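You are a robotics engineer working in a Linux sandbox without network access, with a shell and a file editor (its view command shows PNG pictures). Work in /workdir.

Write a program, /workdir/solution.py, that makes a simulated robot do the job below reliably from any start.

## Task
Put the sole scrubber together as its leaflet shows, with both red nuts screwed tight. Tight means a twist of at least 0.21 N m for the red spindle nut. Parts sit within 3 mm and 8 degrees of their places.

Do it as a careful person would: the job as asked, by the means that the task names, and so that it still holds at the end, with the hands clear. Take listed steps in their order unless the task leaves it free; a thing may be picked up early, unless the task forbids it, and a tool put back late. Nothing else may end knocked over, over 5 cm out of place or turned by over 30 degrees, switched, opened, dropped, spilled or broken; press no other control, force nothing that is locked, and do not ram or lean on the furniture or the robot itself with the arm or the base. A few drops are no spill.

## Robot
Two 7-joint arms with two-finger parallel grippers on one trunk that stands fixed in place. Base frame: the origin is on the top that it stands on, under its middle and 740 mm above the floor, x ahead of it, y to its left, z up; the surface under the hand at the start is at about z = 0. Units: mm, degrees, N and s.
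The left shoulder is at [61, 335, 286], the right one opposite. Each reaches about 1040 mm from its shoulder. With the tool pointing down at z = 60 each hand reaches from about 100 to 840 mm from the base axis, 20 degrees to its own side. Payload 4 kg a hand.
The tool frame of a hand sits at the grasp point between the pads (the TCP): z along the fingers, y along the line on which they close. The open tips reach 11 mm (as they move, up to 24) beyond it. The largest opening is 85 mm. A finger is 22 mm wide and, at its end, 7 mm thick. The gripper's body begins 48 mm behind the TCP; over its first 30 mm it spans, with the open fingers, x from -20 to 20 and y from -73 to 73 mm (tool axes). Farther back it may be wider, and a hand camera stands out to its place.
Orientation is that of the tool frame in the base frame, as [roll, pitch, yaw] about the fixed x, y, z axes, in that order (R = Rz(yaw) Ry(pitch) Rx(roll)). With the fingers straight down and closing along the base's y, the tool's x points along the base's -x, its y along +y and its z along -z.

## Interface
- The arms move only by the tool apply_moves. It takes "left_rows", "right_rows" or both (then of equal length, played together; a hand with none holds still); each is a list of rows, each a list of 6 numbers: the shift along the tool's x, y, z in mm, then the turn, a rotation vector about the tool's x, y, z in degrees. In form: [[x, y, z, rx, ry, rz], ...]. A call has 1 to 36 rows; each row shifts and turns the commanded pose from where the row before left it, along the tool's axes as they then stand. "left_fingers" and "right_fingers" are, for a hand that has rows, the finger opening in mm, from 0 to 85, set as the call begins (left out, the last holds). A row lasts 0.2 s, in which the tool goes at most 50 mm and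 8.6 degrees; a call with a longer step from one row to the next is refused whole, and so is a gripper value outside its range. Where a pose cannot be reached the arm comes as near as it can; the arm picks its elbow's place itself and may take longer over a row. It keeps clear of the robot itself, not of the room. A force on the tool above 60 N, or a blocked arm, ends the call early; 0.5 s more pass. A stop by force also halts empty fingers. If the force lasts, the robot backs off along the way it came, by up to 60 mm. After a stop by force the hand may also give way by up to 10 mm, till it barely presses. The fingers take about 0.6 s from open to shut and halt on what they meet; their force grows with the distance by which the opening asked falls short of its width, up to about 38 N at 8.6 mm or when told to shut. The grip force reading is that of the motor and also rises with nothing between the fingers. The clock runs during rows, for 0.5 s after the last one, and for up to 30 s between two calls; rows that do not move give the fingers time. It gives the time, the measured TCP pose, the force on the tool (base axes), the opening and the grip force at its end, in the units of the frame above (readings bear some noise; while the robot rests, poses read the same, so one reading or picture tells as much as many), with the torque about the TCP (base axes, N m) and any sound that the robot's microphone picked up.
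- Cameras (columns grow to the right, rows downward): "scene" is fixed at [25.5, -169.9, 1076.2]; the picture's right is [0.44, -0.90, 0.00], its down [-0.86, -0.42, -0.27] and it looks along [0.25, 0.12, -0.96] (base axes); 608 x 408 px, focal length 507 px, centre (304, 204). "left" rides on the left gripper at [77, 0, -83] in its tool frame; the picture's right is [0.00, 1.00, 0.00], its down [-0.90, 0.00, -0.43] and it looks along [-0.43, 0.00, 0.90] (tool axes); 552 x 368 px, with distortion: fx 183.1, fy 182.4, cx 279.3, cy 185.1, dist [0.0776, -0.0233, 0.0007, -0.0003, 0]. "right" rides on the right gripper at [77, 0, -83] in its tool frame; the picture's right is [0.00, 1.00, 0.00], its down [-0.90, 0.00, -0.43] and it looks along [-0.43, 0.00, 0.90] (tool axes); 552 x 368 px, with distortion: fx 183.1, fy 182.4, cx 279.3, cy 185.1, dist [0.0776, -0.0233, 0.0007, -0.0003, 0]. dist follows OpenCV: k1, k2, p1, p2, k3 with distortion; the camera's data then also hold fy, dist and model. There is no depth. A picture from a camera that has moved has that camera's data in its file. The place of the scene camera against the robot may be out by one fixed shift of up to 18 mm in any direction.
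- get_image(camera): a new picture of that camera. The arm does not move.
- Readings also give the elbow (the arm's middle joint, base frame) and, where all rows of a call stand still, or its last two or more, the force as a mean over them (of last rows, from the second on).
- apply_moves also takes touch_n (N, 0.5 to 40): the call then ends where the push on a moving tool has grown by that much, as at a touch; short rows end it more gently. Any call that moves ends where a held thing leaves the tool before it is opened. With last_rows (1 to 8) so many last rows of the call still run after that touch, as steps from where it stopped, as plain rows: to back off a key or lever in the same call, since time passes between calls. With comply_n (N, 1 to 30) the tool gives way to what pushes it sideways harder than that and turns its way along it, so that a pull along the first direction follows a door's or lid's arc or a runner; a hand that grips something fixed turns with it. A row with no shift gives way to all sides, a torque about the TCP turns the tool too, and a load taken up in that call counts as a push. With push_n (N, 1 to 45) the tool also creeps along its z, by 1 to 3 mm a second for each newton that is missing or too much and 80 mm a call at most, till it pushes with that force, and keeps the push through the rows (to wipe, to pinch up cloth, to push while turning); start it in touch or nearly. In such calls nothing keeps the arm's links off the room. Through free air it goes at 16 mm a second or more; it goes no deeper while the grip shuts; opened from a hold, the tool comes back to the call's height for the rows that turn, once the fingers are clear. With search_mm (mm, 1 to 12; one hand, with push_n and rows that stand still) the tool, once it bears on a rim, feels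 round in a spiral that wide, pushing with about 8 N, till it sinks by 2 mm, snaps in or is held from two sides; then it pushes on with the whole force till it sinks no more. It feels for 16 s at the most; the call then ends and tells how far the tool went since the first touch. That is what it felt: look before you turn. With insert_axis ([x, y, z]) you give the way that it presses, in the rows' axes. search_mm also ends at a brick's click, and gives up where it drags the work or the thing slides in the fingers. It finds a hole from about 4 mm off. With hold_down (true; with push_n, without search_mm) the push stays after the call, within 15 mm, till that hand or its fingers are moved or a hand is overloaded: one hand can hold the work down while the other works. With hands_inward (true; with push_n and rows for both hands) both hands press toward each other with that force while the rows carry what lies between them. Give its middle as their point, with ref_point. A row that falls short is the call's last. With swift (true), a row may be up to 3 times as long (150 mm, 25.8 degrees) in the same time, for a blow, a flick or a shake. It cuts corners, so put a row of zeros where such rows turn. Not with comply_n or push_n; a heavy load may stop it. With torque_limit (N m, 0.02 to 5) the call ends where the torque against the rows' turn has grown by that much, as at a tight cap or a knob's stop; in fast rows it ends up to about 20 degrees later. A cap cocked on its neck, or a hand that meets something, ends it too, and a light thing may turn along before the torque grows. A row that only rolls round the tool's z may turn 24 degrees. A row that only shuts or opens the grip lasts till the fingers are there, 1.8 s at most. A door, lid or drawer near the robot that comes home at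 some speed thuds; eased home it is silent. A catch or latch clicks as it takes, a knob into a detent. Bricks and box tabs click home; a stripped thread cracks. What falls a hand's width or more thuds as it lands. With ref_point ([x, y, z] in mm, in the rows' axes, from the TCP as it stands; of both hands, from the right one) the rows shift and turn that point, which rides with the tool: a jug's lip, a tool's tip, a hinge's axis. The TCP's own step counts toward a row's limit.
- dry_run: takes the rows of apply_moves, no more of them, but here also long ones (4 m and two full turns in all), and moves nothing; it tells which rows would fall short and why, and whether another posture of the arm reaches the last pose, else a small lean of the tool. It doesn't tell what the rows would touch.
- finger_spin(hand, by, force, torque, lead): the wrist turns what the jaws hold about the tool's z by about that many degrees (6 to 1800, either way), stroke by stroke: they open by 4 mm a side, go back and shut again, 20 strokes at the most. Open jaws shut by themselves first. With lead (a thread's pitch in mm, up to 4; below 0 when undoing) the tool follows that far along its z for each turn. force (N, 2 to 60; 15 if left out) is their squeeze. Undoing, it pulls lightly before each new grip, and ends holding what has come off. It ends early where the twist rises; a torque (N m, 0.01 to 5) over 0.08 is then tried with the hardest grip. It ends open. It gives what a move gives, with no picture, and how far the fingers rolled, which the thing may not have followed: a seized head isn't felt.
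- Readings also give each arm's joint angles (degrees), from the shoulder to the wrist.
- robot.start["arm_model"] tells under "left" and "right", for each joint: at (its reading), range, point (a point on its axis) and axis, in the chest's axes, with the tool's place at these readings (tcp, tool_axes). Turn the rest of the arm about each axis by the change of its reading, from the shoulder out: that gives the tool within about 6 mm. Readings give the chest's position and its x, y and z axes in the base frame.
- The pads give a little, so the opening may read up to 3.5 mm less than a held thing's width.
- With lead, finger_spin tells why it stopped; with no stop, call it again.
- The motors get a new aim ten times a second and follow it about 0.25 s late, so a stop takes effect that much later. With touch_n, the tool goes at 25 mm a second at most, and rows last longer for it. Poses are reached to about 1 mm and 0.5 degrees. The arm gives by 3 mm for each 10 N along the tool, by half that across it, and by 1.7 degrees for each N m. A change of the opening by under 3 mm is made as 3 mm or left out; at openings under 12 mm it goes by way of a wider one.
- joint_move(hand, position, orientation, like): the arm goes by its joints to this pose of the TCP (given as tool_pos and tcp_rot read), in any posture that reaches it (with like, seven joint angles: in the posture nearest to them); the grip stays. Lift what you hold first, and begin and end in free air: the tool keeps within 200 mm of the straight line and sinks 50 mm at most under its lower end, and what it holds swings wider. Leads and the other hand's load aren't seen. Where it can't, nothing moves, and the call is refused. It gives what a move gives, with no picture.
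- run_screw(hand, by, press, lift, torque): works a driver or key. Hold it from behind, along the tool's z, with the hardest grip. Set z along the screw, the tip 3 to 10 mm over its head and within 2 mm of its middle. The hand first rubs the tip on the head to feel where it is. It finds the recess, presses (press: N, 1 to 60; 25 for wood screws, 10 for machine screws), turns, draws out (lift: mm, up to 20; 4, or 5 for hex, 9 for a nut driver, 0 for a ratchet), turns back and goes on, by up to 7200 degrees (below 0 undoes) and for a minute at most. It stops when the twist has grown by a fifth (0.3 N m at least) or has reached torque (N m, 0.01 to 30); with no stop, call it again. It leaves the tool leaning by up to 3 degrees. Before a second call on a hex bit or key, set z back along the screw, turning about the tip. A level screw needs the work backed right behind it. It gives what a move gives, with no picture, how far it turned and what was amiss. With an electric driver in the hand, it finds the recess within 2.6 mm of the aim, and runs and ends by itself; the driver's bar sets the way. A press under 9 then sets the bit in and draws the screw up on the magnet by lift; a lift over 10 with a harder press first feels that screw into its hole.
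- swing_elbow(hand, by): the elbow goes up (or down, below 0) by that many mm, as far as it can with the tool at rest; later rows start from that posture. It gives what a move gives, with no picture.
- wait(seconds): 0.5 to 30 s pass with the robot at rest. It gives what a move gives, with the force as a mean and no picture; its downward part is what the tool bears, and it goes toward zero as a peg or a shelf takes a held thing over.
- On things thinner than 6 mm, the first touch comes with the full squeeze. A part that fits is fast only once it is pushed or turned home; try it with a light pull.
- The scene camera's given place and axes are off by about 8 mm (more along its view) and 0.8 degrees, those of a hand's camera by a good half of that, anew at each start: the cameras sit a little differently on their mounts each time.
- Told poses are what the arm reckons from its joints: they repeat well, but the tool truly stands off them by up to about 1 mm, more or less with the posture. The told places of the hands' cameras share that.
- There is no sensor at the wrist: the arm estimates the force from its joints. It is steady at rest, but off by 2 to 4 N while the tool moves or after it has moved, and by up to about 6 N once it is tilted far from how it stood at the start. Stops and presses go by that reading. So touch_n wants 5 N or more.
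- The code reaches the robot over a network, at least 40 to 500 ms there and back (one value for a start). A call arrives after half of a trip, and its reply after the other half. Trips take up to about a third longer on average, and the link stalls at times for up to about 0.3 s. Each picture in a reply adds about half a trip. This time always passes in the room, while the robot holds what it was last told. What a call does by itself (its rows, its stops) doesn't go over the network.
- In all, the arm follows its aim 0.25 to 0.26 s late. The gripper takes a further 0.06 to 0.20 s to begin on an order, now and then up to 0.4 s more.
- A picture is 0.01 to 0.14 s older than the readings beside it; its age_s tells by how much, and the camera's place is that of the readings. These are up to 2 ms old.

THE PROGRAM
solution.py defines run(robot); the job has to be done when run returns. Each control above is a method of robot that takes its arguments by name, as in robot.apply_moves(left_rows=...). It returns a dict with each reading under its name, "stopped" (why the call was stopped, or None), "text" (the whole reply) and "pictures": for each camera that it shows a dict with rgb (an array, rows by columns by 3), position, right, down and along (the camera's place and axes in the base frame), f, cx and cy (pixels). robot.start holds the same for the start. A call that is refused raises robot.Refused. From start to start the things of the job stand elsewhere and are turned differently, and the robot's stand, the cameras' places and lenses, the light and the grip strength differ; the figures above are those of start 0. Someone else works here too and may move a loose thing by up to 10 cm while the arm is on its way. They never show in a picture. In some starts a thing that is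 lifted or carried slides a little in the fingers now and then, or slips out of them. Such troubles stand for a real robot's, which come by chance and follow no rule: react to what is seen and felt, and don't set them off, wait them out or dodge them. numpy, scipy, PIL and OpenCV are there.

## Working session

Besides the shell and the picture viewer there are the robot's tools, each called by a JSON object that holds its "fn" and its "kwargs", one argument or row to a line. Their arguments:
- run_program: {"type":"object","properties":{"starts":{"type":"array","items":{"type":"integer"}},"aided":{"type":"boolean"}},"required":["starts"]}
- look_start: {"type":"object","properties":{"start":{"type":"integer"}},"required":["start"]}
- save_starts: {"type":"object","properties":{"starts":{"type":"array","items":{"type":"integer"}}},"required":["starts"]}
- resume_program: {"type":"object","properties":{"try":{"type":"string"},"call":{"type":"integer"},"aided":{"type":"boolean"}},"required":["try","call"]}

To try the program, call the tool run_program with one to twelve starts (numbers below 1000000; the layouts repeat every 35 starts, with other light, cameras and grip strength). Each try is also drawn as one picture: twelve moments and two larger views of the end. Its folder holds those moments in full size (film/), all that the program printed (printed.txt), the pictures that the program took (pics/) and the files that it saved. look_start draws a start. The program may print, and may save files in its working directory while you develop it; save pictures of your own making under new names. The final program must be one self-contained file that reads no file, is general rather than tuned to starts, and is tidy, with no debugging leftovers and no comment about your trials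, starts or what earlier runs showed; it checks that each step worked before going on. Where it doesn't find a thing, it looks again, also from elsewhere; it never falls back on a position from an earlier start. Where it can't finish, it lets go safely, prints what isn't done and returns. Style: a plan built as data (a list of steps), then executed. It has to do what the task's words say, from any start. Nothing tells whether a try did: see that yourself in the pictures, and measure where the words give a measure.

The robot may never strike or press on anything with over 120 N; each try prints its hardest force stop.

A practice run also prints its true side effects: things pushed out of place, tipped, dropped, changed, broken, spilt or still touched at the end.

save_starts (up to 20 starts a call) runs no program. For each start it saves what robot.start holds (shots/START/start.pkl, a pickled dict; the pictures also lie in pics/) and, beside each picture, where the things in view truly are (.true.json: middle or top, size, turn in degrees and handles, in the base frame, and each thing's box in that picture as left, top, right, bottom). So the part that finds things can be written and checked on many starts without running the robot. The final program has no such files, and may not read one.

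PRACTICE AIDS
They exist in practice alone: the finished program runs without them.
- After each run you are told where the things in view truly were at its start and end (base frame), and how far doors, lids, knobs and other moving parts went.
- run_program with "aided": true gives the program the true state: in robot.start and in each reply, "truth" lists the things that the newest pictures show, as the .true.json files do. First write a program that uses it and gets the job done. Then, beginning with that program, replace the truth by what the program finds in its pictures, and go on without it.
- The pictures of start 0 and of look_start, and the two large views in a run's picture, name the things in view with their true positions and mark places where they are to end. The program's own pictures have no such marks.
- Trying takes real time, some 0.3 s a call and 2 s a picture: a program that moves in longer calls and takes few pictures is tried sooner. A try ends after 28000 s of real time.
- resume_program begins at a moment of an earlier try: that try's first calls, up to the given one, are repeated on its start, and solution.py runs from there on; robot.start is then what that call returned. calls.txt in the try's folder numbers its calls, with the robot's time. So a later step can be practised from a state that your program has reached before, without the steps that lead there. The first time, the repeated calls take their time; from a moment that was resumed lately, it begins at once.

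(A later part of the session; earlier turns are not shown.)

```bash
cd /workdir; cat src/b_camera.py src/c_parts.py
```

```text
# ---------------------------------------------------------------- pictures

FINGER_OUTLINE = [(0, 335), (70, 268), (130, 245), (178, 202), (236, 202), (236, 285), (324, 285),
                  (324, 202), (382, 202), (430, 245), (490, 268), (552, 325), (552, 368), (0, 368)]


class Eye:
    """A hand camera: its lens, its white balance and its mount on the tool."""

    def __init__(self, picture, tool):
        self.focal = np.array([picture["f"], picture["fy"]])
        self.centre = np.array([picture["cx"], picture["cy"]])
        self.dist = np.array(picture["dist"])
        axes = np.c_[picture["right"], picture["down"], picture["along"]]
        self.mount = tool.inverse() * Pose(np.array(picture["position"], float), axes)
        self.free = np.zeros(picture["rgb"].shape[:2], np.uint8)  # pixels not hidden by open fingers
        self.free[3:-3, 3:-3] = 1
        cv2.fillPoly(self.free, [np.array(FINGER_OUTLINE)], 0)
        self.white = np.ones(3, np.float32)

    def balance(self, views):
        """Take the bench, which fills most of these views, as neutral grey of brightness 1."""
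        self.white = np.median(np.concatenate([v.rgb[self.free > 0][::7] for v in views]), 0).astype(np.float32)

    def pixels(self, points):
        """Pixels of points given in the camera's axes, and whether the lens takes them in."""
        depth = np.maximum(points[..., 2], 1e-3)
        x, y = np.clip(points[..., 0] / depth, -3, 3), np.clip(points[..., 1] / depth, -3, 3)
        k1, k2, p1, p2, k3 = self.dist.tolist()
        r2 = x * x + y * y
        gain = 1 + r2 * (k1 + r2 * (k2 + r2 * k3))
        bent = np.stack([x * gain + 2 * p1 * x * y + p2 * (r2 + 2 * x * x),
                         y * gain + 2 * p2 * x * y + p1 * (r2 + 2 * y * y)], -1)
        return bent * self.focal + self.centre, (points[..., 2] > 1) & (r2 < 3.0)


class View:
    """One picture and the tool pose it was taken from."""

    def __init__(self, eye, rgb, tool):
        self.eye, self.rgb, self.tool = eye, rgb, tool

    @property
    def camera(self):
        return self.tool * self.eye.mount

    def project(self, points, camera=None):
        camera = camera or self.camera
        return self.eye.pixels((points - camera.p) @ camera.R)[0]

    def locate(self, points):
        """Pixels of the points (far outside the picture where the lens misses them)."""
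        camera = self.camera
        pixels, seen = self.eye.pixels((points - camera.p) @ camera.R)
        return np.where(seen[..., None], pixels, -99).astype(np.float32)

    def sample(self, image, points):
        """Values of the image at a 2-D array of points, and where open fingers don't hide them."""
        pixels = self.locate(points)
        return (cv2.remap(image, pixels, None, cv2.INTER_LINEAR),
                cv2.remap(self.eye.free, pixels, None, cv2.INTER_NEAREST) > 0)

    def shows(self, points):
        return self.sample(self.eye.free, points[None])[1][0]

    def colours(self):
        return self.rgb.astype(np.float32) / self.eye.white

    def channel(self, name):
        return tint(self.colours(), name)


def tint(colours, name):
    """How much white-balanced colours show the named quality."""
    red, green, blue = np.moveaxis(colours, -1, 0)
    level = colours.max(-1) + 0.12
    return {"light": lambda: (red + green + blue) / 3,
            "warm": lambda: red - blue,
            "green": lambda: (green - red) / level,
            "red": lambda: (red - green - np.abs(green - blue)) / level,
            "orange": lambda: np.minimum(red - blue, 2.5 * (green - blue)) / level,
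            "yellow": lambda: (np.minimum(red, green) - blue) / level,
            "blue": lambda: (blue - red) / level}[name]()


def level_grid(xs, ys, z):
    return np.stack(np.broadcast_arrays(xs[:, None], ys[None, :], z), -1)


def match_oblong(image, cell, half_x, half_y):
    """For each cell of a map, how well an oblong there is filled and set off from its rim, and its best turn."""
    reach = int((np.hypot(half_x, half_y) + 15) / cell)
    offsets, yaws, scores = np.arange(-reach, reach + 1) * cell, np.arange(0, 180, 3), []
    for yaw in yaws:
        beyond = np.abs(level_grid(offsets, offsets, 0.0) @ turn("z", yaw))[..., :2] - [half_x, half_y]
        core, rim = beyond.max(-1) < 0, (beyond.max(-1) >= 0) & (beyond.max(-1) < 12)
        ends, sides = rim & (beyond[..., 0] >= 0), rim & (beyond[..., 1] >= 0)
        scores.append(cv2.filter2D(image, -1, core / core.sum() - 0.25 * (ends / ends.sum() + sides / sides.sum())))
    return np.max(scores, 0), yaws[np.argmax(scores, 0)]


def find_edges(view, image, points, normals, reach, sign):
    """Search the image across the model's edges for the steepest rise (sign 1), fall (-1) or either (0).

    Returns the pixels found, the search directions and the steepness.
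    """
    start = view.project(points)
    along = view.project(points + 0.1 * np.cross(UP, normals)) - start
    across = unit(along[:, ::-1] * [1, -1])
    across *= np.sign(((view.project(points + 0.1 * normals) - start) * across).sum(1))[:, None]
    return search_across(image, start, across, reach, sign)


def search_across(image, start, across, reach, sign):
    steps = np.arange(-reach - 0.75, reach + 0.76, 0.25)
    track = (start[:, None] + steps[None, :, None] * across[:, None]).astype(np.float32)
    profile = cv2.remap(image, track, None, cv2.INTER_CUBIC)
    slope = profile[:, 4:] - profile[:, :-4]
    slope = np.where(np.reshape(sign, (-1, 1)) == 0, np.abs(slope), slope * np.reshape(sign, (-1, 1)))
    best, rows = slope[:, 1:-1].argmax(1) + 1, np.arange(len(start))
    before, peak, after = slope[rows, best - 1], slope[rows, best], slope[rows, best + 1]
    fine = np.clip(0.5 * (before - after) / np.minimum(before - 2 * peak + after, -1e-6), -1, 1)
    return start + (steps[best + 2] + 0.25 * fine)[:, None] * across, across, peak


# ---------------------------------------------------------------- the housing, and calibration on it

def spot_housing(views):
    """Rough pose of the housing: the green oblong of its size that the views agree on."""
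    xs, ys = np.arange(100, 800, 2 * CELL), np.arange(-600, 600, 2 * CELL)
    votes, count = 0, 0
    for view in views:
        green, seen = view.sample(view.channel("green"), level_grid(xs, ys, DECK_Z))
        votes, count = votes + (seen & (green > 0.13)), count + seen
    green = ndimage.grey_closing(votes / np.maximum(count, 2), 5) ** 3
    scores, yaws = match_oblong(green.astype(np.float32), 2 * CELL, *HOUSING_HALF)
    row, column = np.unravel_index(scores.argmax(), scores.shape)
    return Pose.flat(xs[row], ys[column], 0, wrap(yaws[row, column], 180)) if scores.max() > 0.3 else None


def match_frames(view, housing):
    """Pixels of the deck's four outer frame corners, by matching a drawing of the black frames."""
    cell = 1.5
    xs, ys = np.arange(-105, 105.1, cell), np.arange(-195, 195.1, cell)
    x, y = np.meshgrid(xs[28:-28], ys[28:-28], indexing="ij")
    black = np.hypot(x, np.abs(y) - SPINDLE_Y) < COLLAR_R
    for middle, half_x, half_y in FRAMES:
        outside = np.maximum(np.abs(x) - half_x, np.abs(y - middle) - half_y)
        black |= (outside > -0.5) & (outside < FRAME_WALL + 0.5)
    drawing = cv2.GaussianBlur(black.astype(np.float32), (0, 0), 1.0)
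    drawing -= cv2.GaussianBlur(drawing, (0, 0), 5.0)
    shade = -np.log(view.colours()[..., 1] + 0.1)
    best = (-1.0, None)
    for scale, yaw in product(np.arange(0.94, 1.061, 0.015), np.arange(-6, 6.1, 1.5)):
        guess = housing * Pose.flat(0, 0, (DECK_Z + FRAME_Z) / 2, yaw)
        top, seen = view.sample(shade, guess(level_grid(xs * scale, ys * scale, 0.0)))
        seen = seen.astype(np.float32)
        top = seen * (top - cv2.GaussianBlur(top * seen, (0, 0), 5.0) / (cv2.GaussianBlur(seen, (0, 0), 5.0) + 1e-3))
        _, score, _, (column, row) = cv2.minMaxLoc(cv2.matchTemplate(top, drawing, cv2.TM_CCORR_NORMED))
        if score > best[0]:
            best = (score, guess, scale, np.array([row - 28, column - 28, 0]) * cell)
    _, guess, scale, shift = best
    corners = np.array([[sx * 46.0, sy * 110.0, 0.0] for sx, sy in product((-1, 1), (-1, 1))])
    return corners + UP * (DECK_Z + FRAME_Z) / 2, view.project(guess((corners + shift) * scale))


def frame_edges(view, housing, reach):
    """Outline of the frames and collars against the green deck: model points, pixels, directions."""
    pieces = []
    for middle, half_x, half_y in FRAMES:
        for wall, outward in ((0.0, -1), (FRAME_WALL, 1)):
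            points, normals = rectangle(half_x + wall, half_y + wall, 0.0, 5 + wall, 6)
            pieces.append((points + [0, middle, 0], normals * outward))
    for side in (-1, 1):
        points, normals = circle(COLLAR_R, 0.0, 16)
        pieces.append((points + [0, side * SPINDLE_Y, 0], normals))
    points, normals = map(np.concatenate, zip(*pieces))
    facing = ((housing.inverse()(view.camera.p) - points) * normals).sum(1) > 0
    points[:, 2] = np.where(facing, DECK_Z, FRAME_Z)
    pixels = view.locate(housing(points))
    usable = view.shows(housing(points))
    for side in (-1, 1):
        spindle = view.project(housing(np.linspace([0, side * SPINDLE_Y, DECK_Z], [0, side * SPINDLE_Y, PIN_Z], 30)))
        usable &= np.linalg.norm(pixels[:, None] - spindle, axis=2).min(1) > 9
    points, normals = points[usable], normals[usable]
    found, across, steep = find_edges(view, view.colours()[..., 1].copy(), housing(points), normals @ housing.R.T, reach, 1)
    clear = steep > 0.4 * np.median(steep)
    return points[clear], found[clear], across[clear]


def calibrate(views, housing):
    """Fit the camera's mount and the housing's pose to views from all round.

    Returns the pose and the median misfit in pixels.
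    """
    eye = views[0].eye

    def adjust(sights):
        def moved(step):
            return housing * Pose.flat(step[0], step[1], 0, step[2]), eye.mount.nudged(step[3:])

        def misfit(step):
            pose, mount = moved(step)
            return np.concatenate([((view.project(pose(points), view.tool * mount) - found) * across).sum(1)
                                   for view, (points, found, across) in zip(views, sights)] + [0.05 * step])

        fit = least_squares(misfit, np.zeros(9), loss="soft_l1", f_scale=0.3, max_nfev=25)
        return (*moved(fit.x), np.median(np.abs(fit.fun)))

    matches = [match_frames(view, housing) for view in views]
    housing, eye.mount, error = adjust([(np.repeat(corners, 2, 0), np.repeat(pixels, 2, 0), np.tile(np.eye(2), (4, 1)))
                                        for corners, pixels in matches])
    for reach in (2.0, 1.5, 1.0):
        housing, eye.mount, error = adjust([frame_edges(view, housing, reach) for view in views])
    return housing, error


# ---------------------------------------------------------------- finding the parts

SHIFT, RISE, TURN = [0, 1], [2], [5]  # what a fit may change, of bench_steps
SEEN = 0.62  # how well the views have to bear out a part


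def ramp(values, low, high):
    return np.clip((values - low) / (high - low), 0, 1)


def band(image, inner, outer):
    """Mean of a bench map over a ring round each cell."""
    reach = int(outer / CELL)
    radius = np.hypot(*np.mgrid[-reach:reach + 1, -reach:reach + 1]) * CELL
    kernel = ((radius >= inner) & (radius <= outer)).astype(np.float32)
    return cv2.filter2D(image, -1, kernel / kernel.sum())


def evidence(view, xs, ys, base):
    """For each kind a map of how much the view speaks for such a part standing there, and a map of what it sees."""
    colours = view.colours()
    flange, seen = view.sample(colours, level_grid(xs, ys, base + KINDS["flange"].height))
    light = tint(flange, "light")
    face = band(light, 10.5, 17) + 1e-3
    blemish = np.sqrt(np.abs(band(light * light, 10.5, 17) / face ** 2 - 1))
    blemish += band(np.abs(tint(flange, "blue")) + np.abs(tint(flange, "green")), 0, 17)
    maps = {"flange": ramp(1 - band(light, 0, 4.5) / face - 2 * blemish, 0.1, 0.35) * ramp(face, 0.4, 0.6)}

    red = ramp(tint(flange, "red"), 0.2, 0.35)
    maps["nut"] = ramp(band(red, 5, 12) - 1.5 * band(red, 20, 28), 0.45, 0.7)

    ring = view.sample(colours, level_grid(xs, ys, base + RING.height))[0]
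    light, orange = tint(ring, "light"), ramp(tint(ring, "orange"), 0.15, 0.3)
    hub = ramp(band(orange, 9.5, 13) - band(orange, 18, 25), 0.5, 0.7)
    hub *= ramp(1 - band(light, 0, 4.5) / (band(light, 9.5, 13) + 0.05), 0.2, 0.4)
    blue, bright = ramp(band(tint(ring, "blue"), 18, 25), 0.25, 0.4), ramp(band(light, 18, 25), 0.35, 0.55)
    maps["blue ring"] = hub * blue
    maps["white ring"] = hub * (1 - blue) * bright
    maps["black ring"] = hub * (1 - blue) * (1 - bright)

    yellow = ramp(tint(colours, "yellow"), 0.25, 0.38)
    smooth = cv2.blur(colours, (3, 3))
    brown = ramp(tint(smooth, "orange"), 0.12, 0.25) * (1 - yellow)
    bristles = brown * ramp(tint(smooth, "light"), 0.45, 0.3)
    for name, layers in (("guard", ((yellow, 5), (yellow, 30), (yellow, 52))), ("brush", ((brown, 8), (bristles, 26)))):
        maps[name] = np.min([view.sample(image, level_grid(xs, ys, base + z))[0] for image, z in layers], 0)
    return maps, band(seen.astype(np.float32), 0, 14) > 0.9


def spot_parts(views, xs, ys, base=0.0):
    """All that looks like a part standing at this height in the area, best first: (name, rough pose)."""
    votes, count = dict.fromkeys(KINDS, 0), 0
    for view in views:
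        maps, seen = evidence(view, xs, ys, base)
        count = count + seen
        for name, kind in KINDS.items():
            votes[name] = votes[name] + seen * (cv2.dilate(maps[name], np.ones((3, 3))) if kind.round else maps[name])
    found = []
    for name, kind in KINDS.items():
        share = (votes[name] / np.maximum(count, min(len(views), 4))).astype(np.float32)
        best, yaws = ((cv2.GaussianBlur(share, (0, 0), 1.0), np.zeros_like(share)) if kind.round else
                      match_oblong(share, CELL, kind.half[0], kind.width / 2 + 1))
        while best.max() > 0.25:
            row, column = np.unravel_index(best.argmax(), best.shape)
            found.append((best.max(), name, Pose.flat(xs[row], ys[column], base, yaws[row, column])))
            best[np.hypot(xs[:, None] - xs[row], ys - ys[column]) < 1.4 * kind.half[0]] = 0
    return [(name, pose) for _, name, pose in sorted(found, key=lambda entry: -entry[0])]


def outline(name):
    """A part's level edges: points and outward normals, their heights on the side toward the camera and
    on the far side (None where there is no edge to go by), the tint that shows them and its outward change."""
    kind = KINDS[name]
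    top, hole = kind.height, rectangle(HOLE_HALF, HOLE_HALF, 0, 2.2, 2)
    if name == "flange":
        return [(hole, top, top, "light", 1)]
    if name == "nut":
        return [(circle(3.7, 0, 12), top, top, "warm", 1), (circle(14.6, 0), 5.0, top, "red", -1)]
    if name == "guard":
        return [(rectangle(45, 9, 0, 3, 3), 0.7, 14.3, "yellow", -1), (rectangle(45, 2.5, 0, 2, 6), None, top - 1, "yellow", -1)]
    if name == "brush":
        points, normals = rectangle(42.5, 22.5, 0, 7, 4)
        sides = normals[:, 1] != 0
        return [(rectangle(45, 25, 0, 7, 3), 1.5, None, "warm", -1), ((points[sides], normals[sides]), None, top - 2, "orange", -1)]
    return [(hole, top, top, "warm", 1), (circle(HUB_R, 0), top, top, "warm", -1)]


def part_edges(view, name, pose, reach):
    """The part's edges in a view: model points, pixels found, search directions, and which are distinct."""
    eye, pieces = pose.inverse()(view.camera.p), []
    for (points, normals), near, far, channel, sign in outline(name):
        heights = np.where(((eye - points) * normals).sum(1) > 0, np.float64(near), np.float64(far))
        keep = np.isfinite(heights)
        points, normals = (points + np.outer(heights, UP))[keep], normals[keep]
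        if keep.any():
            found, across, steep = find_edges(view, view.channel(channel), pose(points), normals @ pose.R.T, reach, sign)
            pieces.append((points, found, across, steep > 0.05))
    return [np.concatenate(column) for column in zip(*pieces)]


def fit_part(views, name, pose, freedoms, reaches=(4.0, 2.0, 1.5)):
    """Fit a part's pose to its edges; the freedoms are the steps, in its own axes, that it may take.

    Returns the pose and the share of its edges that are where that pose puts them.
    """
    for reach in reaches:
        sights = [part_edges(view, name, pose, reach) for view in views]

        def misfit(amounts):
            moved = pose.nudged(amounts @ freedoms)
            return np.concatenate([np.where(distinct, ((view.project(moved(points)) - found) * across).sum(1), 9)
                                   for view, (points, found, across, distinct) in zip(views, sights)] + [0.02 * amounts])

        fit = least_squares(misfit, np.zeros(len(freedoms)), loss="soft_l1", f_scale=0.3, max_nfev=20)
        pose = pose.nudged(fit.x @ freedoms)
    return pose, np.mean(np.abs(fit.fun[:-len(freedoms)]) < 1.0)


def fit_by_hole(views, name, pose, freedoms):
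    """Like fit_part for a part with a square hole, whose turn comes from the fourfold pattern of light round it."""
    spokes = circle(1, 0, 48)[1]
    rim = np.multiply.outer([1.05, 1.17, 1.3], spokes) * HOLE_HALF + UP * KINDS[name].height

    def squared(pose):
        light = sum(view.sample(view.channel("light"), pose(rim))[0].sum(0) for view in views)
        return pose * Pose.flat(0, 0, 0, np.angle(light @ (spokes[:, 0] + 1j * spokes[:, 1]) ** 4, deg=True) / 4)

    for reaches in ((4.0, 2.0), (1.5,)):
        pose = squared(pose)
        pose, support = fit_part(views, name, pose, bench_steps(pose)[freedoms], reaches)
    return squared(pose), support


def bench_steps(pose):
    """Shifts along and turns about the bench's x, y and z, as steps in the pose's own axes."""
    return np.kron(np.eye(2), pose.R)


class Silhouettes:
    """The patches of a part's colour in some views, to which its shape can be fitted however it lies."""
    FAN = circle(1, 0, 24)[1][:, :2].T

    def __init__(self, views, name):
        self.views, self.name, self.kind = views, name, KINDS[name]
        self.masks, self.patches = [self.colouring(view.colours()) for view in views], []
        for mask in self.masks:
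            fine = (cv2.resize(mask, None, fx=3, fy=3) > 0).astype(np.uint8)
            contours = cv2.findContours(fine, cv2.RETR_EXTERNAL, cv2.CHAIN_APPROX_SIMPLE)[0]
            self.patches.append([(cv2.convexHull(contour).astype(np.float32) - 1) / 3
                                 for contour in contours if cv2.contourArea(contour) > 100])

    def colouring(self, colours):
        """Positive where the picture has the part's colour; of a ring, only the hub counts."""
        if self.name == "brush":
            smooth = cv2.GaussianBlur(colours, (0, 0), 0.8)
            return np.minimum(tint(smooth, "orange") - 0.13, 0.38 - cv2.dilate(tint(smooth, "yellow"), np.ones((3, 3))))
        quality, least = {"guard": ("yellow", 0.28), "nut": ("red", 0.2)}.get(self.name, ("orange", 0.2))
        return tint(colours, quality) - least

    def shape(self, view, pose):
        """Points that span the part's colour as this view sees it."""
        if self.kind is RING:
            return pose(circle(HUB_R, RING.height * (pose.inverse()(view.camera.p)[2] > RING.height / 2), 24)[0])
        rounding = 0.0 if self.kind.round else 1.5
        return pose(self.kind.hull - rounding * np.sign(self.kind.hull - self.kind.middle))

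    def compare(self, view, patches, pose):
        """How far the patches at this pose reach in each direction, which of these the view shows, and their overlap."""
        points = self.shape(view, pose)
        pixels = view.project(points)
        expected, area = cv2.convexHull(pixels.astype(np.float32)), cv2.contourArea
        shown = view.shows(points)[(pixels @ self.FAN).argmax(0)]
        own = [patch for patch in patches if cv2.intersectConvexConvex(expected, patch)[0] > 0.4 * min(area(patch), area(expected))]
        if not own:
            return np.zeros(len(shown)), shown & False, 0.0
        found = cv2.convexHull(np.concatenate(own))
        common = cv2.intersectConvexConvex(expected, found)[0]
        return (found[:, 0] @ self.FAN).max(0), shown, common / (area(expected) + area(found) - common)

    def fit(self, pose, freedoms):
        """The pose that fits best near this one, and how well it overlaps the patches."""
        for loss in ("soft_l1", "cauchy"):
            sights = [self.compare(view, patches, pose) for view, patches in zip(self.views, self.patches)]
            steps = bench_steps(pose)[freedoms]

            def misfit(amounts):
                moved = pose.nudged(amounts @ steps)
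                return np.concatenate([(reach - (view.project(self.shape(view, moved)) @ self.FAN).max(0))[shown]
                                       for view, (reach, shown, _) in zip(self.views, sights)] + [0.01 * amounts])

            pose = pose.nudged(least_squares(misfit, np.zeros(len(steps)), loss=loss, f_scale=0.7, max_nfev=20).x @ steps)
        return pose, np.median([self.compare(view, patches, pose)[2] for view, patches in zip(self.views, self.patches)])

    def wood_match(self, pose):
        """How much lighter a brush in this pose looks where its wood is than where its bristles are."""
        face = rectangle(25, 10, 0, 0, 10)[0]
        pieces = [rectangle(45, 25, 6, 8, 10), rectangle(42, 22, 24, 8, 10), (face, 0 * face - UP), (face + UP * 30, 0 * face + UP)]
        points, normals = map(np.concatenate, zip(*pieces))
        total = 0
        for view in self.views:
            facing = np.maximum((unit(pose.inverse()(view.camera.p) - points) * normals).sum(1) - 0.3, 0)
            total += (view.sample(view.channel("light"), pose(points)[None])[0][0] - 0.3) @ (facing * np.sign(12 - points[:, 2]))
        return total

    def spot(self, xs, ys, solids):
        """Places off the solids at which the views agree on the part's colour, best first."""
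        grid = np.array([level_grid(xs, ys, z) for z in np.arange(5, 130, 10)])
        votes = count = 0
        for view, mask in zip(self.views, self.masks):
            colour, seen = view.sample(mask, np.concatenate(grid))
            votes, count = votes + (seen & (colour > 0)), count + seen
        share = (votes / np.maximum(count, 3)).reshape(grid.shape[:3]) ** 2
        for solid in solids:
            share[share > 0] *= solid.distance(grid[share > 0]) > 3
        share, places = ndimage.gaussian_filter(share, (0.5, 2, 2)), []
        while share.max() > 0.05 and len(places) < 4:
            places.append(grid[np.unravel_index(share.argmax(), share.shape)])
            share[np.linalg.norm(grid - places[-1], axis=-1) < 50] = 0
        return places

    def fit_anyhow(self, place):
        """The best fit for a part with its middle near this place and any side down: on the bench, or else on something."""
        kind, fits = self.kind, []
        for side, yaw in product((("z", 0), *kind.falls), range(0, 360, 45)):
            axes = turn("z", yaw) @ turn(*side)
            raised = Pose(place - axes @ kind.middle, axes)
            pose, overlap = self.fit(raised, SHIFT + RISE + TURN)
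            fits += [self.fit(pose.shifted(UP * -pose(kind.hull)[:, 2].min()), SHIFT + TURN), (pose, overlap - 0.1)]
        pose, overlap = max(fits, key=lambda fit: fit[1])
        if self.name == "brush":
            pose = max(pose, pose * Pose(2 * kind.middle, turn("x", 180)), key=self.wood_match)
        return pose, overlap


def measure(views, name, pose):
    """Pose of a part that lies about so, and how well the views bear it out (0 to 1)."""
    kind = KINDS[name]
    if kind.period == 90 and pose.upright:
        return fit_by_hole(views, name, pose, SHIFT)
    freedoms = SHIFT if kind.round and pose.upright else SHIFT + TURN
    pose, overlap = Silhouettes(views, name).fit(pose, freedoms)
    if pose.upright:
        pose = fit_part(views, name, pose, bench_steps(pose)[freedoms], (4.0, 2.0, 1.5)[name != "brush":])[0]
    return pose, overlap


def showing(views, place):
    """The four nearest views that show a place."""
    rim = place + circle(12, 0, 6)[0]
    return sorted((view for view in views if view.shows(rim).all()), key=lambda view: np.linalg.norm(view.camera.p - place))[:4]


def sight(views, name, pose):
    """Measure a part near this pose in the nearest views that show it; None if they don't bear it out."""
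    kind = KINDS[name]
    views = showing(views, pose(kind.middle))
    for chosen in [views] * (len(views) > 1) + [[view] for view in views]:
        found, support = measure(chosen, name, pose)
        if support > SEEN and np.linalg.norm(found.p - pose.p) < 0.8 * kind.half[0]:
            return found
    return None


def on_seat(views, name, seat):
    """Whether the views show a part of this name on this seat."""
    kind = KINDS[name]
    if not views:
        return False
    if name == "nut":  # as far down its thread as this, or farther
        pose, overlap = Silhouettes(views, name).fit(seat, RISE)
        return overlap > 0.5 and -14 < pose.p[2] - seat.p[2] < 4
    if not kind.round:
        pose, support = measure(views, name, seat)
        return support > 0.5 and np.abs(seat.step_to(pose)).max() < 6
    circles = seat([circle(radius, kind.height)[0] for radius in (11.5, kind.half[0] - 4)])
    hub, rim = np.concatenate([view.sample(view.colours(), circles)[0] for view in views], 1)
    orange, blue, light = np.mean(tint(hub, "orange") > 0.1), np.median(tint(rim, "blue")), np.median(tint(rim, "light"))
    if name == "flange":
        return orange < 0.1 and np.median(tint(hub, "light")) > 0.5
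    return orange > 0.5 and name == ("blue ring" if blue > 0.35 else "white ring" if light > 0.5 else "black ring")


def spot_lost(views, name, xs, ys, solids):
    """The pose of a part of this name that lies in the area in any way, off the known solids; or None."""
    kind = KINDS[name]

    def fits():
        for base in (0.0, 12.0, 24.0, DECK_Z + 4) if kind.period == 90 else ():
            for found, rough in spot_parts(views, xs, ys, base):
                if found == name and showing(views, rough.p)[1:]:
                    yield fit_by_hole(showing(views, rough.p), name, rough, SHIFT + RISE * (base > 0))
        for place in Silhouettes(views, name).spot(xs[::2], ys[::2], solids) if kind.falls else ():
            if showing(views, place)[1:]:
                yield Silhouettes(showing(views, place), name).fit_anyhow(place)

    return next((pose for pose, support in fits()
                 if support > SEEN and min(solid.distance(pose(kind.middle)) for solid in solids) > -3), None)
```

```bash
cd /workdir; cat src/d_arm.py src/e_map.py src/f_hand.py
```

```text
# ---------------------------------------------------------------- the arms

class Arm:
    """Kinematics of one arm, kept in the elbow-up posture in which its links lie in an upright plane."""

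    def __init__(self, start, hand):
        model = start["arm_model"][hand]
        chest = Pose(np.array(start["chest position"]), np.array(start["chest axes"]).T)
        points, tcp = chest(model["point"]), chest(model["tcp"])
        self.shoulder = np.array([points[0, 0], points[0, 1], points[1, 2]])
        self.upper, self.fore, self.hand = np.linalg.norm(np.diff([*points[1:6:2], tcp], axis=0), axis=1)
        self.limits = np.array(model["range"]) + np.outer([5, 3, 3, 4, 5, 4, 7], [1, -1])
        self.limits[3, 0], self.limits[5, 0] = 22, 12  # a nearly straight elbow or wrist follows rows badly
        side = SIDE[hand]
        self.signs = np.array([-side, 1, side, 1, side, 1, side])
        self.shunned = []  # postures near which the arm has met something

    def posture(self, tool):
        """Joint angles that reach the tool pose, or None."""
        wrist = tool.p - self.hand * tool.R[:, 2] - self.shoulder
        bend = (wrist @ wrist - self.upper ** 2 - self.fore ** 2) / (2 * self.upper * self.fore)
        if abs(bend) > 1:
            return None
        bend = np.arccos(bend)
        pitch = np.arctan2(np.hypot(*wrist[:2]), wrist[2]) - np.arctan2(self.fore * np.sin(bend),
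                                                                        self.upper + self.fore * np.cos(bend))
        swing, pitch, bend = np.degrees([np.arctan2(wrist[1], wrist[0]), pitch, bend])
        rest = (turn("z", swing) @ turn("y", pitch + bend)).T @ tool.R * [-1, -1, 1]
        roll = np.degrees(np.arctan2(rest[1, 2], rest[0, 2]))
        rest = turn("z", -roll) @ rest
        tip, spin = np.degrees([np.arctan2(rest[0, 2], rest[2, 2]), np.arctan2(rest[1, 0], rest[1, 1])])
        joints = np.array([swing, pitch, 0, bend, roll, tip, spin]) * self.signs
        possible = np.all((joints > self.limits[:, 0]) & (joints < self.limits[:, 1]))
        return joints if possible and all(np.abs(joints - other).max() > 15 for other in self.shunned) else None

    def follow(self, tools):
        """Postures that go smoothly through a row of tool poses, or None."""
        postures = []
        for tool in tools:
            postures.append(self.posture(tool))
            if postures[-1] is None:
                return None
        return postures if np.abs(np.diff(postures, axis=0)).max(initial=0) < 35 else None

    def legs(self, start, goal):
        """Postures that cut a swing into legs so short that the arm takes each straight in its joints."""
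        middle = (start + goal) / 2
        ends = [self.links(joints)[2].p for joints in (start, middle, goal)]
        if np.linalg.norm((ends[0] + ends[2]) / 2 - ends[1]) < 70 and np.all(np.abs(goal - start) < [90] * 6 + [140]):
            return [goal]
        return self.legs(start, middle) + self.legs(middle, goal)

    def links(self, joints):
        """Elbow, wrist and tool pose at these joint angles."""
        q = joints * self.signs
        axes = turn("z", q[0]) @ turn("y", q[1])
        elbow = self.shoulder + self.upper * axes[:, 2]
        axes = axes @ turn("z", q[2]) @ turn("y", q[3])
        wrist = elbow + self.fore * axes[:, 2]
        axes = axes @ turn("z", q[4]) @ turn("y", q[5]) @ turn("z", q[6]) * [-1, -1, 1]
        return elbow, wrist, Pose(wrist + self.hand * axes[:, 2], axes)


# ---------------------------------------------------------------- what stands in the way

class Solid:
    """An upright convex prism with a level or sloping top."""
    berth = 0.0  # the extra room that the arm's bulky joints are given

    def __init__(self, corners, top, slope=(0.0, 0.0), shrink=0.0):
        self.corners = cv2.convexHull(np.asarray(corners, np.float32)[:, :2].copy())[:, 0].astype(float)
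        self.normals = unit(np.roll(self.corners, -1, 0) - self.corners)[:, ::-1] * [1, -1]
        self.offsets = (self.normals * self.corners).sum(1) - shrink
        self.top, self.slope = top, np.array(slope)
        self.middle = np.append(self.corners.mean(0), 0.0)

    @staticmethod
    def box(pose, half, top):
        return Solid(pose([[x * half[0], y * half[1], 0] for x, y in product((-1, 1), (-1, 1))]), top)

    @staticmethod
    def column(middle, radius, top):
        return Solid(circle(radius, 0, 16)[0][:, :2] + middle[:2], top)

    def distance(self, points):
        side = (points[..., :2] @ self.normals.T - self.offsets).max(-1)
        above = (points[..., 2] - self.top - points[..., :2] @ self.slope) / np.hypot(1, np.linalg.norm(self.slope))
        return np.hypot(np.maximum(side, 0), np.maximum(above, 0)) + np.minimum(np.maximum(side, above), 0)


class Wall(Solid):
    """The solid that fills all beyond a line."""
    berth = 15.0

    def __init__(self, outward, offset):
        along = np.array([-outward[1], outward[0]])
        super().__init__([2000 * a * along + (offset + 2000 * b) * outward for a, b in product((-1, 1), (0, 1))], 3000.0)


class ArmBase(Solid):
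    """An arm's base, with the room that the robot keeps round it from a little above the bench."""

    def __init__(self, arm, top):
        super().__init__(circle(51, 0, 16)[0] + arm.shoulder, top)

    def distance(self, points):
        return super().distance(points) - np.interp(points[..., 2], [20, 35, 60], [0, 9, 14])


def part_solid(kind, pose):
    hull = pose(kind.hull)
    return Solid(hull, hull[:, 2].max())


def sweep_heights(views, xs, ys):
    """Points at which the views agree on the pattern that they see, from a sweep of level planes."""
    shades = [cv2.GaussianBlur(np.log(view.channel("light") + 0.15), (0, 0), 0.7) for view in views]
    levels, agreement = np.arange(0, 280, LEVEL_STEP), []
    for z in levels:
        grid = level_grid(xs, ys, z).astype(np.float32)
        total, squares, count = np.zeros((3, len(xs), len(ys)), np.float32)
        for view, shade in zip(views, shades):
            if view.camera.p[2] > z + 50:
                pattern, seen = view.sample(shade, grid)
                seen = cv2.GaussianBlur(seen.astype(np.float32), (0, 0), 1.5) > 0.999
                pattern -= cv2.GaussianBlur(pattern, (0, 0), 1.5)
                pattern *= seen / np.sqrt(cv2.GaussianBlur(pattern * pattern, (0, 0), 1.8) + 1e-3)
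                total, squares, count = total + pattern, squares + pattern * pattern, count + seen
        agreement.append(cv2.GaussianBlur(total * total - squares, (0, 0), 1.8) / np.maximum(count * (count - 1), 12))
    return level_grid(xs, ys, levels[np.argmax(agreement, 0)])[np.max(agreement, 0) > 0.25]


def clusters(points, least):
    """Groups of at least so many points that hang together."""
    cells = np.round((points - points.min(0)) / [2 * CELL, 2 * CELL, LEVEL_STEP]).astype(int)
    filled = np.zeros(cells.max(0) + 1, bool)
    filled[tuple(cells.T)] = True
    labels = ndimage.label(ndimage.maximum_filter(filled, (7, 7, 4)))[0][tuple(cells.T)]
    return [points[labels == label] for label in np.flatnonzero(np.bincount(labels) >= least)]


def enclose(points):
    """A solid round the points; a leaning board is taken to go on above what was seen of it."""
    level = np.c_[points[:, :2], np.ones(len(points))]
    triples = np.random.default_rng(0).integers(len(points), size=(300, 3))
    planes = (np.linalg.pinv(level[triples]) @ points[triples, 2:])[..., 0]
    fits = np.abs(planes @ level.T - points[:, 2]) < 10
    board = fits[fits.sum(1).argmax()]
    *slope, top = np.linalg.lstsq(level[board], points[board, 2], rcond=None)[0]
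    steepness = np.linalg.norm(slope)
    if steepness < 1 or board.mean() < 0.4 or points[board, 2].min() > 40:
        return Solid(points, np.percentile(points[:, 2], 90) + 8, shrink=2.0)
    seen = points[board, :2]
    foot, ridge = (seen + np.outer(z - top - seen @ slope, slope) / steepness ** 2 for z in (0.0, BOARD_Z))
    return Solid(np.r_[foot, ridge], top + 5, slope, shrink=3.0)


def find_walls(marks, inside):
    """Walls that rise from long straight marks on the bench, beyond all the points inside."""
    walls = []
    while True:
        best = (150, None, None)
        for outward in circle(1, 0, 720)[1][:, :2]:
            beyond = np.sort(marks @ outward)
            beyond = beyond[beyond > (inside @ outward).max()]
            counts = np.searchsorted(beyond, beyond + 14) - np.arange(len(beyond))
            if len(beyond) and counts.max() > best[0]:
                best = (counts.max(), outward, beyond[counts.argmax()] + 7)
        _, outward, offset = best
        if outward is None:
            return walls
        walls.append(Wall(outward, offset))
        marks = marks[marks @ outward < offset - 25]


def map_bench(views, known):
    """Solids for all that the views show besides the known solids: furniture, leaflets and walls."""
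    def clear_of(solids, points):
        return points[np.min([solid.distance(points) for solid in solids], 0) > 22]

    points = clear_of(known, sweep_heights(views, np.arange(60, 840, 2 * CELL), np.arange(-680, 680, 2 * CELL)))
    solids = [enclose(group) for group in clusters(points[points[:, 2] > 15], 120)]
    solids = [solid for solid in solids if solid.distance(np.array([k.middle for k in known])).min() > 0]
    inside = np.concatenate([solid.corners for solid in known])
    unseen = Wall(np.array([1.0, 0.0]), max(inside[:, 0].max() + 80, 700))
    return solids + [unseen] + find_walls(clear_of(solids + [unseen], points[points[:, 2] < 9])[:, :2], inside)


# ---------------------------------------------------------------- driving a hand

class Setback(Exception):
    """Something did not go as planned; the step can be tried anew."""


class Slip(Setback):
    """A part has left the fingers."""


@dataclass
class Load:
    part: "Part"
    hold: Pose  # the tool's pose in the part's frame
    width: float


class Hand:
    """One arm with its gripper and camera, as the program drives it."""

    def __init__(self, robot, name):
        self.robot, self.name = robot, name
        self.arm = Arm(robot.start, name)
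        self.bound_for = None  # the posture of its last swing
        self.read(robot.start)
        self.aim = self.tool  # the commanded pose, from which rows go on
        self.trail = []  # the poses by which the hand gets back from its work into free air
        self.load = None
        self.parked = False
        self.eye = Eye(robot.start["pictures"][name], self.tool)

    def read(self, reply):
        rotation = Rotation.from_euler("xyz", reply[f"{self.name}_tcp_rot"], degrees=True)
        self.tool = Pose(np.array(reply[f"{self.name}_tool_pos"], float), rotation.as_matrix())
        self.joints = np.array(reply[f"{self.name}_joint angles"], float)
        self.width = reply[f"{self.name}_width"]
        self.stopped = reply["stopped"] or ""
        if "blocked" in self.stopped and self.bound_for is not None:
            self.arm.shunned.append(self.bound_for)

    @property
    def foot(self):
        """The height of its load's foot."""
        return (self.tool * self.load.hold.inverse()).p[2]

    def holds(self, width):
        return max(width - 4, 2) < self.width < width + 6.5

    def check_load(self, since):
        """Make sure that the fingers still have what they had at that place."""
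        if self.load and not self.holds(self.load.width):
            part = self.load.part
            part.lose(since)
            self.let_go()
            raise Slip(f"the {part.name} has slipped out of the fingers")

    def look(self):
        return View(self.eye, self.robot.get_image(camera=self.name)["pictures"][self.name]["rgb"], self.tool)

    def swing(self, joints, back=True):
        """Go to a posture by the joints; where something stops the arm, it goes back by a leg."""
        self.bound_for = joints
        for leg in self.arm.legs(self.joints, joints):
            start, goal = self.joints, self.arm.links(leg)[2]
            angles = Rotation.from_matrix(goal.R).as_euler("xyz", degrees=True)
            try:
                self.read(self.robot.joint_move(hand=self.name, position=goal.p.tolist(), orientation=angles.tolist(),
                                                like=leg.tolist()))
            except self.robot.Refused as refusal:
                raise Setback(f"a move was refused: {refusal}") from refusal
            stopped, arrived = self.stopped, not self.stopped and np.linalg.norm(self.tool.p - goal.p) < 4
            self.aim, self.parked = goal if arrived else self.tool, False
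            self.check_load(self.arm.links(start)[2].p)
            if not arrived:
                if back:
                    self.swing(start, back=False)
                raise Setback(f"the arm did not arrive: {stopped}")

    def can_follow(self, tools):
        rows = [start.step_to(goal).tolist() for start, goal in zip([self.aim] + tools, tools)]
        return "fall short" not in self.robot.dry_run(**{f"{self.name}_rows": rows})["text"]

    def slide(self, goal, step=30.0, roll=6.0, opening=None, **options):
        """Go straight to a pose; true if the tool got there with no stop."""
        start = self.aim
        way, twist = goal.p - start.p, start.step_to(goal)[3:]
        count = int(np.clip(np.ceil(max(np.linalg.norm(way) / step, np.linalg.norm(twist) / roll)), 1, 36))
        axes = [start.nudged([0, 0, 0, *twist * k / count]).R for k in range(count)]
        options[f"{self.name}_rows"] = [[*(R.T @ way / count).tolist(), *(twist / count).tolist()] for R in axes]
        if opening is not None:
            options[f"{self.name}_fingers"] = float(opening)
        self.read(self.robot.apply_moves(**options))
        arrived = not self.stopped and np.linalg.norm(self.tool.p - goal.p) < 5
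        if arrived:
            self.aim = goal
        elif "row's line" in self.stopped:
            share = np.clip((self.tool.p - start.p) @ way / max(way @ way, 1e-9), 0, 1)
            self.aim = start.nudged([*start.R.T @ way * share, *twist * share])
        else:
            self.aim = self.tool
        self.check_load(start.p)
        return arrived

    def move(self, goal, **options):
        if not self.slide(goal, **options):
            raise Setback(f"the tool did not arrive: {self.stopped or 'it fell short'}")

    def rise(self):
        """Go back up the trail."""
        while self.trail:
            goal = self.trail.pop()
            if goal.p[2] > self.aim.p[2] + 1:
                self.move(goal, touch_n=20)

    def grip(self, opening):
        self.slide(self.aim, opening=opening)

    def let_go(self):
        width, self.load = self.load.width, None
        self.grip(min(width + RELEASE, 85))

    def stroke(self, start, angle, roll, twist):
        """Take hold of the nut at this pose, turn it on and let go; true if this twist stopped the turn."""
        width = KINDS["nut"].width
        self.aim = self.aim.shifted(UP * (self.tool.p - self.aim.p))  # the arm follows the thread down by itself
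        self.move(start, roll=15)
        self.grip(0)
        held = self.holds(width)
        if held:
            self.slide(start.nudged([0, 0, THREAD_PITCH * angle / 360, 0, 0, angle]), roll=roll, torque_limit=twist)
        borne = "torque grew" in self.stopped
        self.grip(width + SPARE)
        if not held:
            raise Slip("the fingers did not close well on the nut")
        return borne
```

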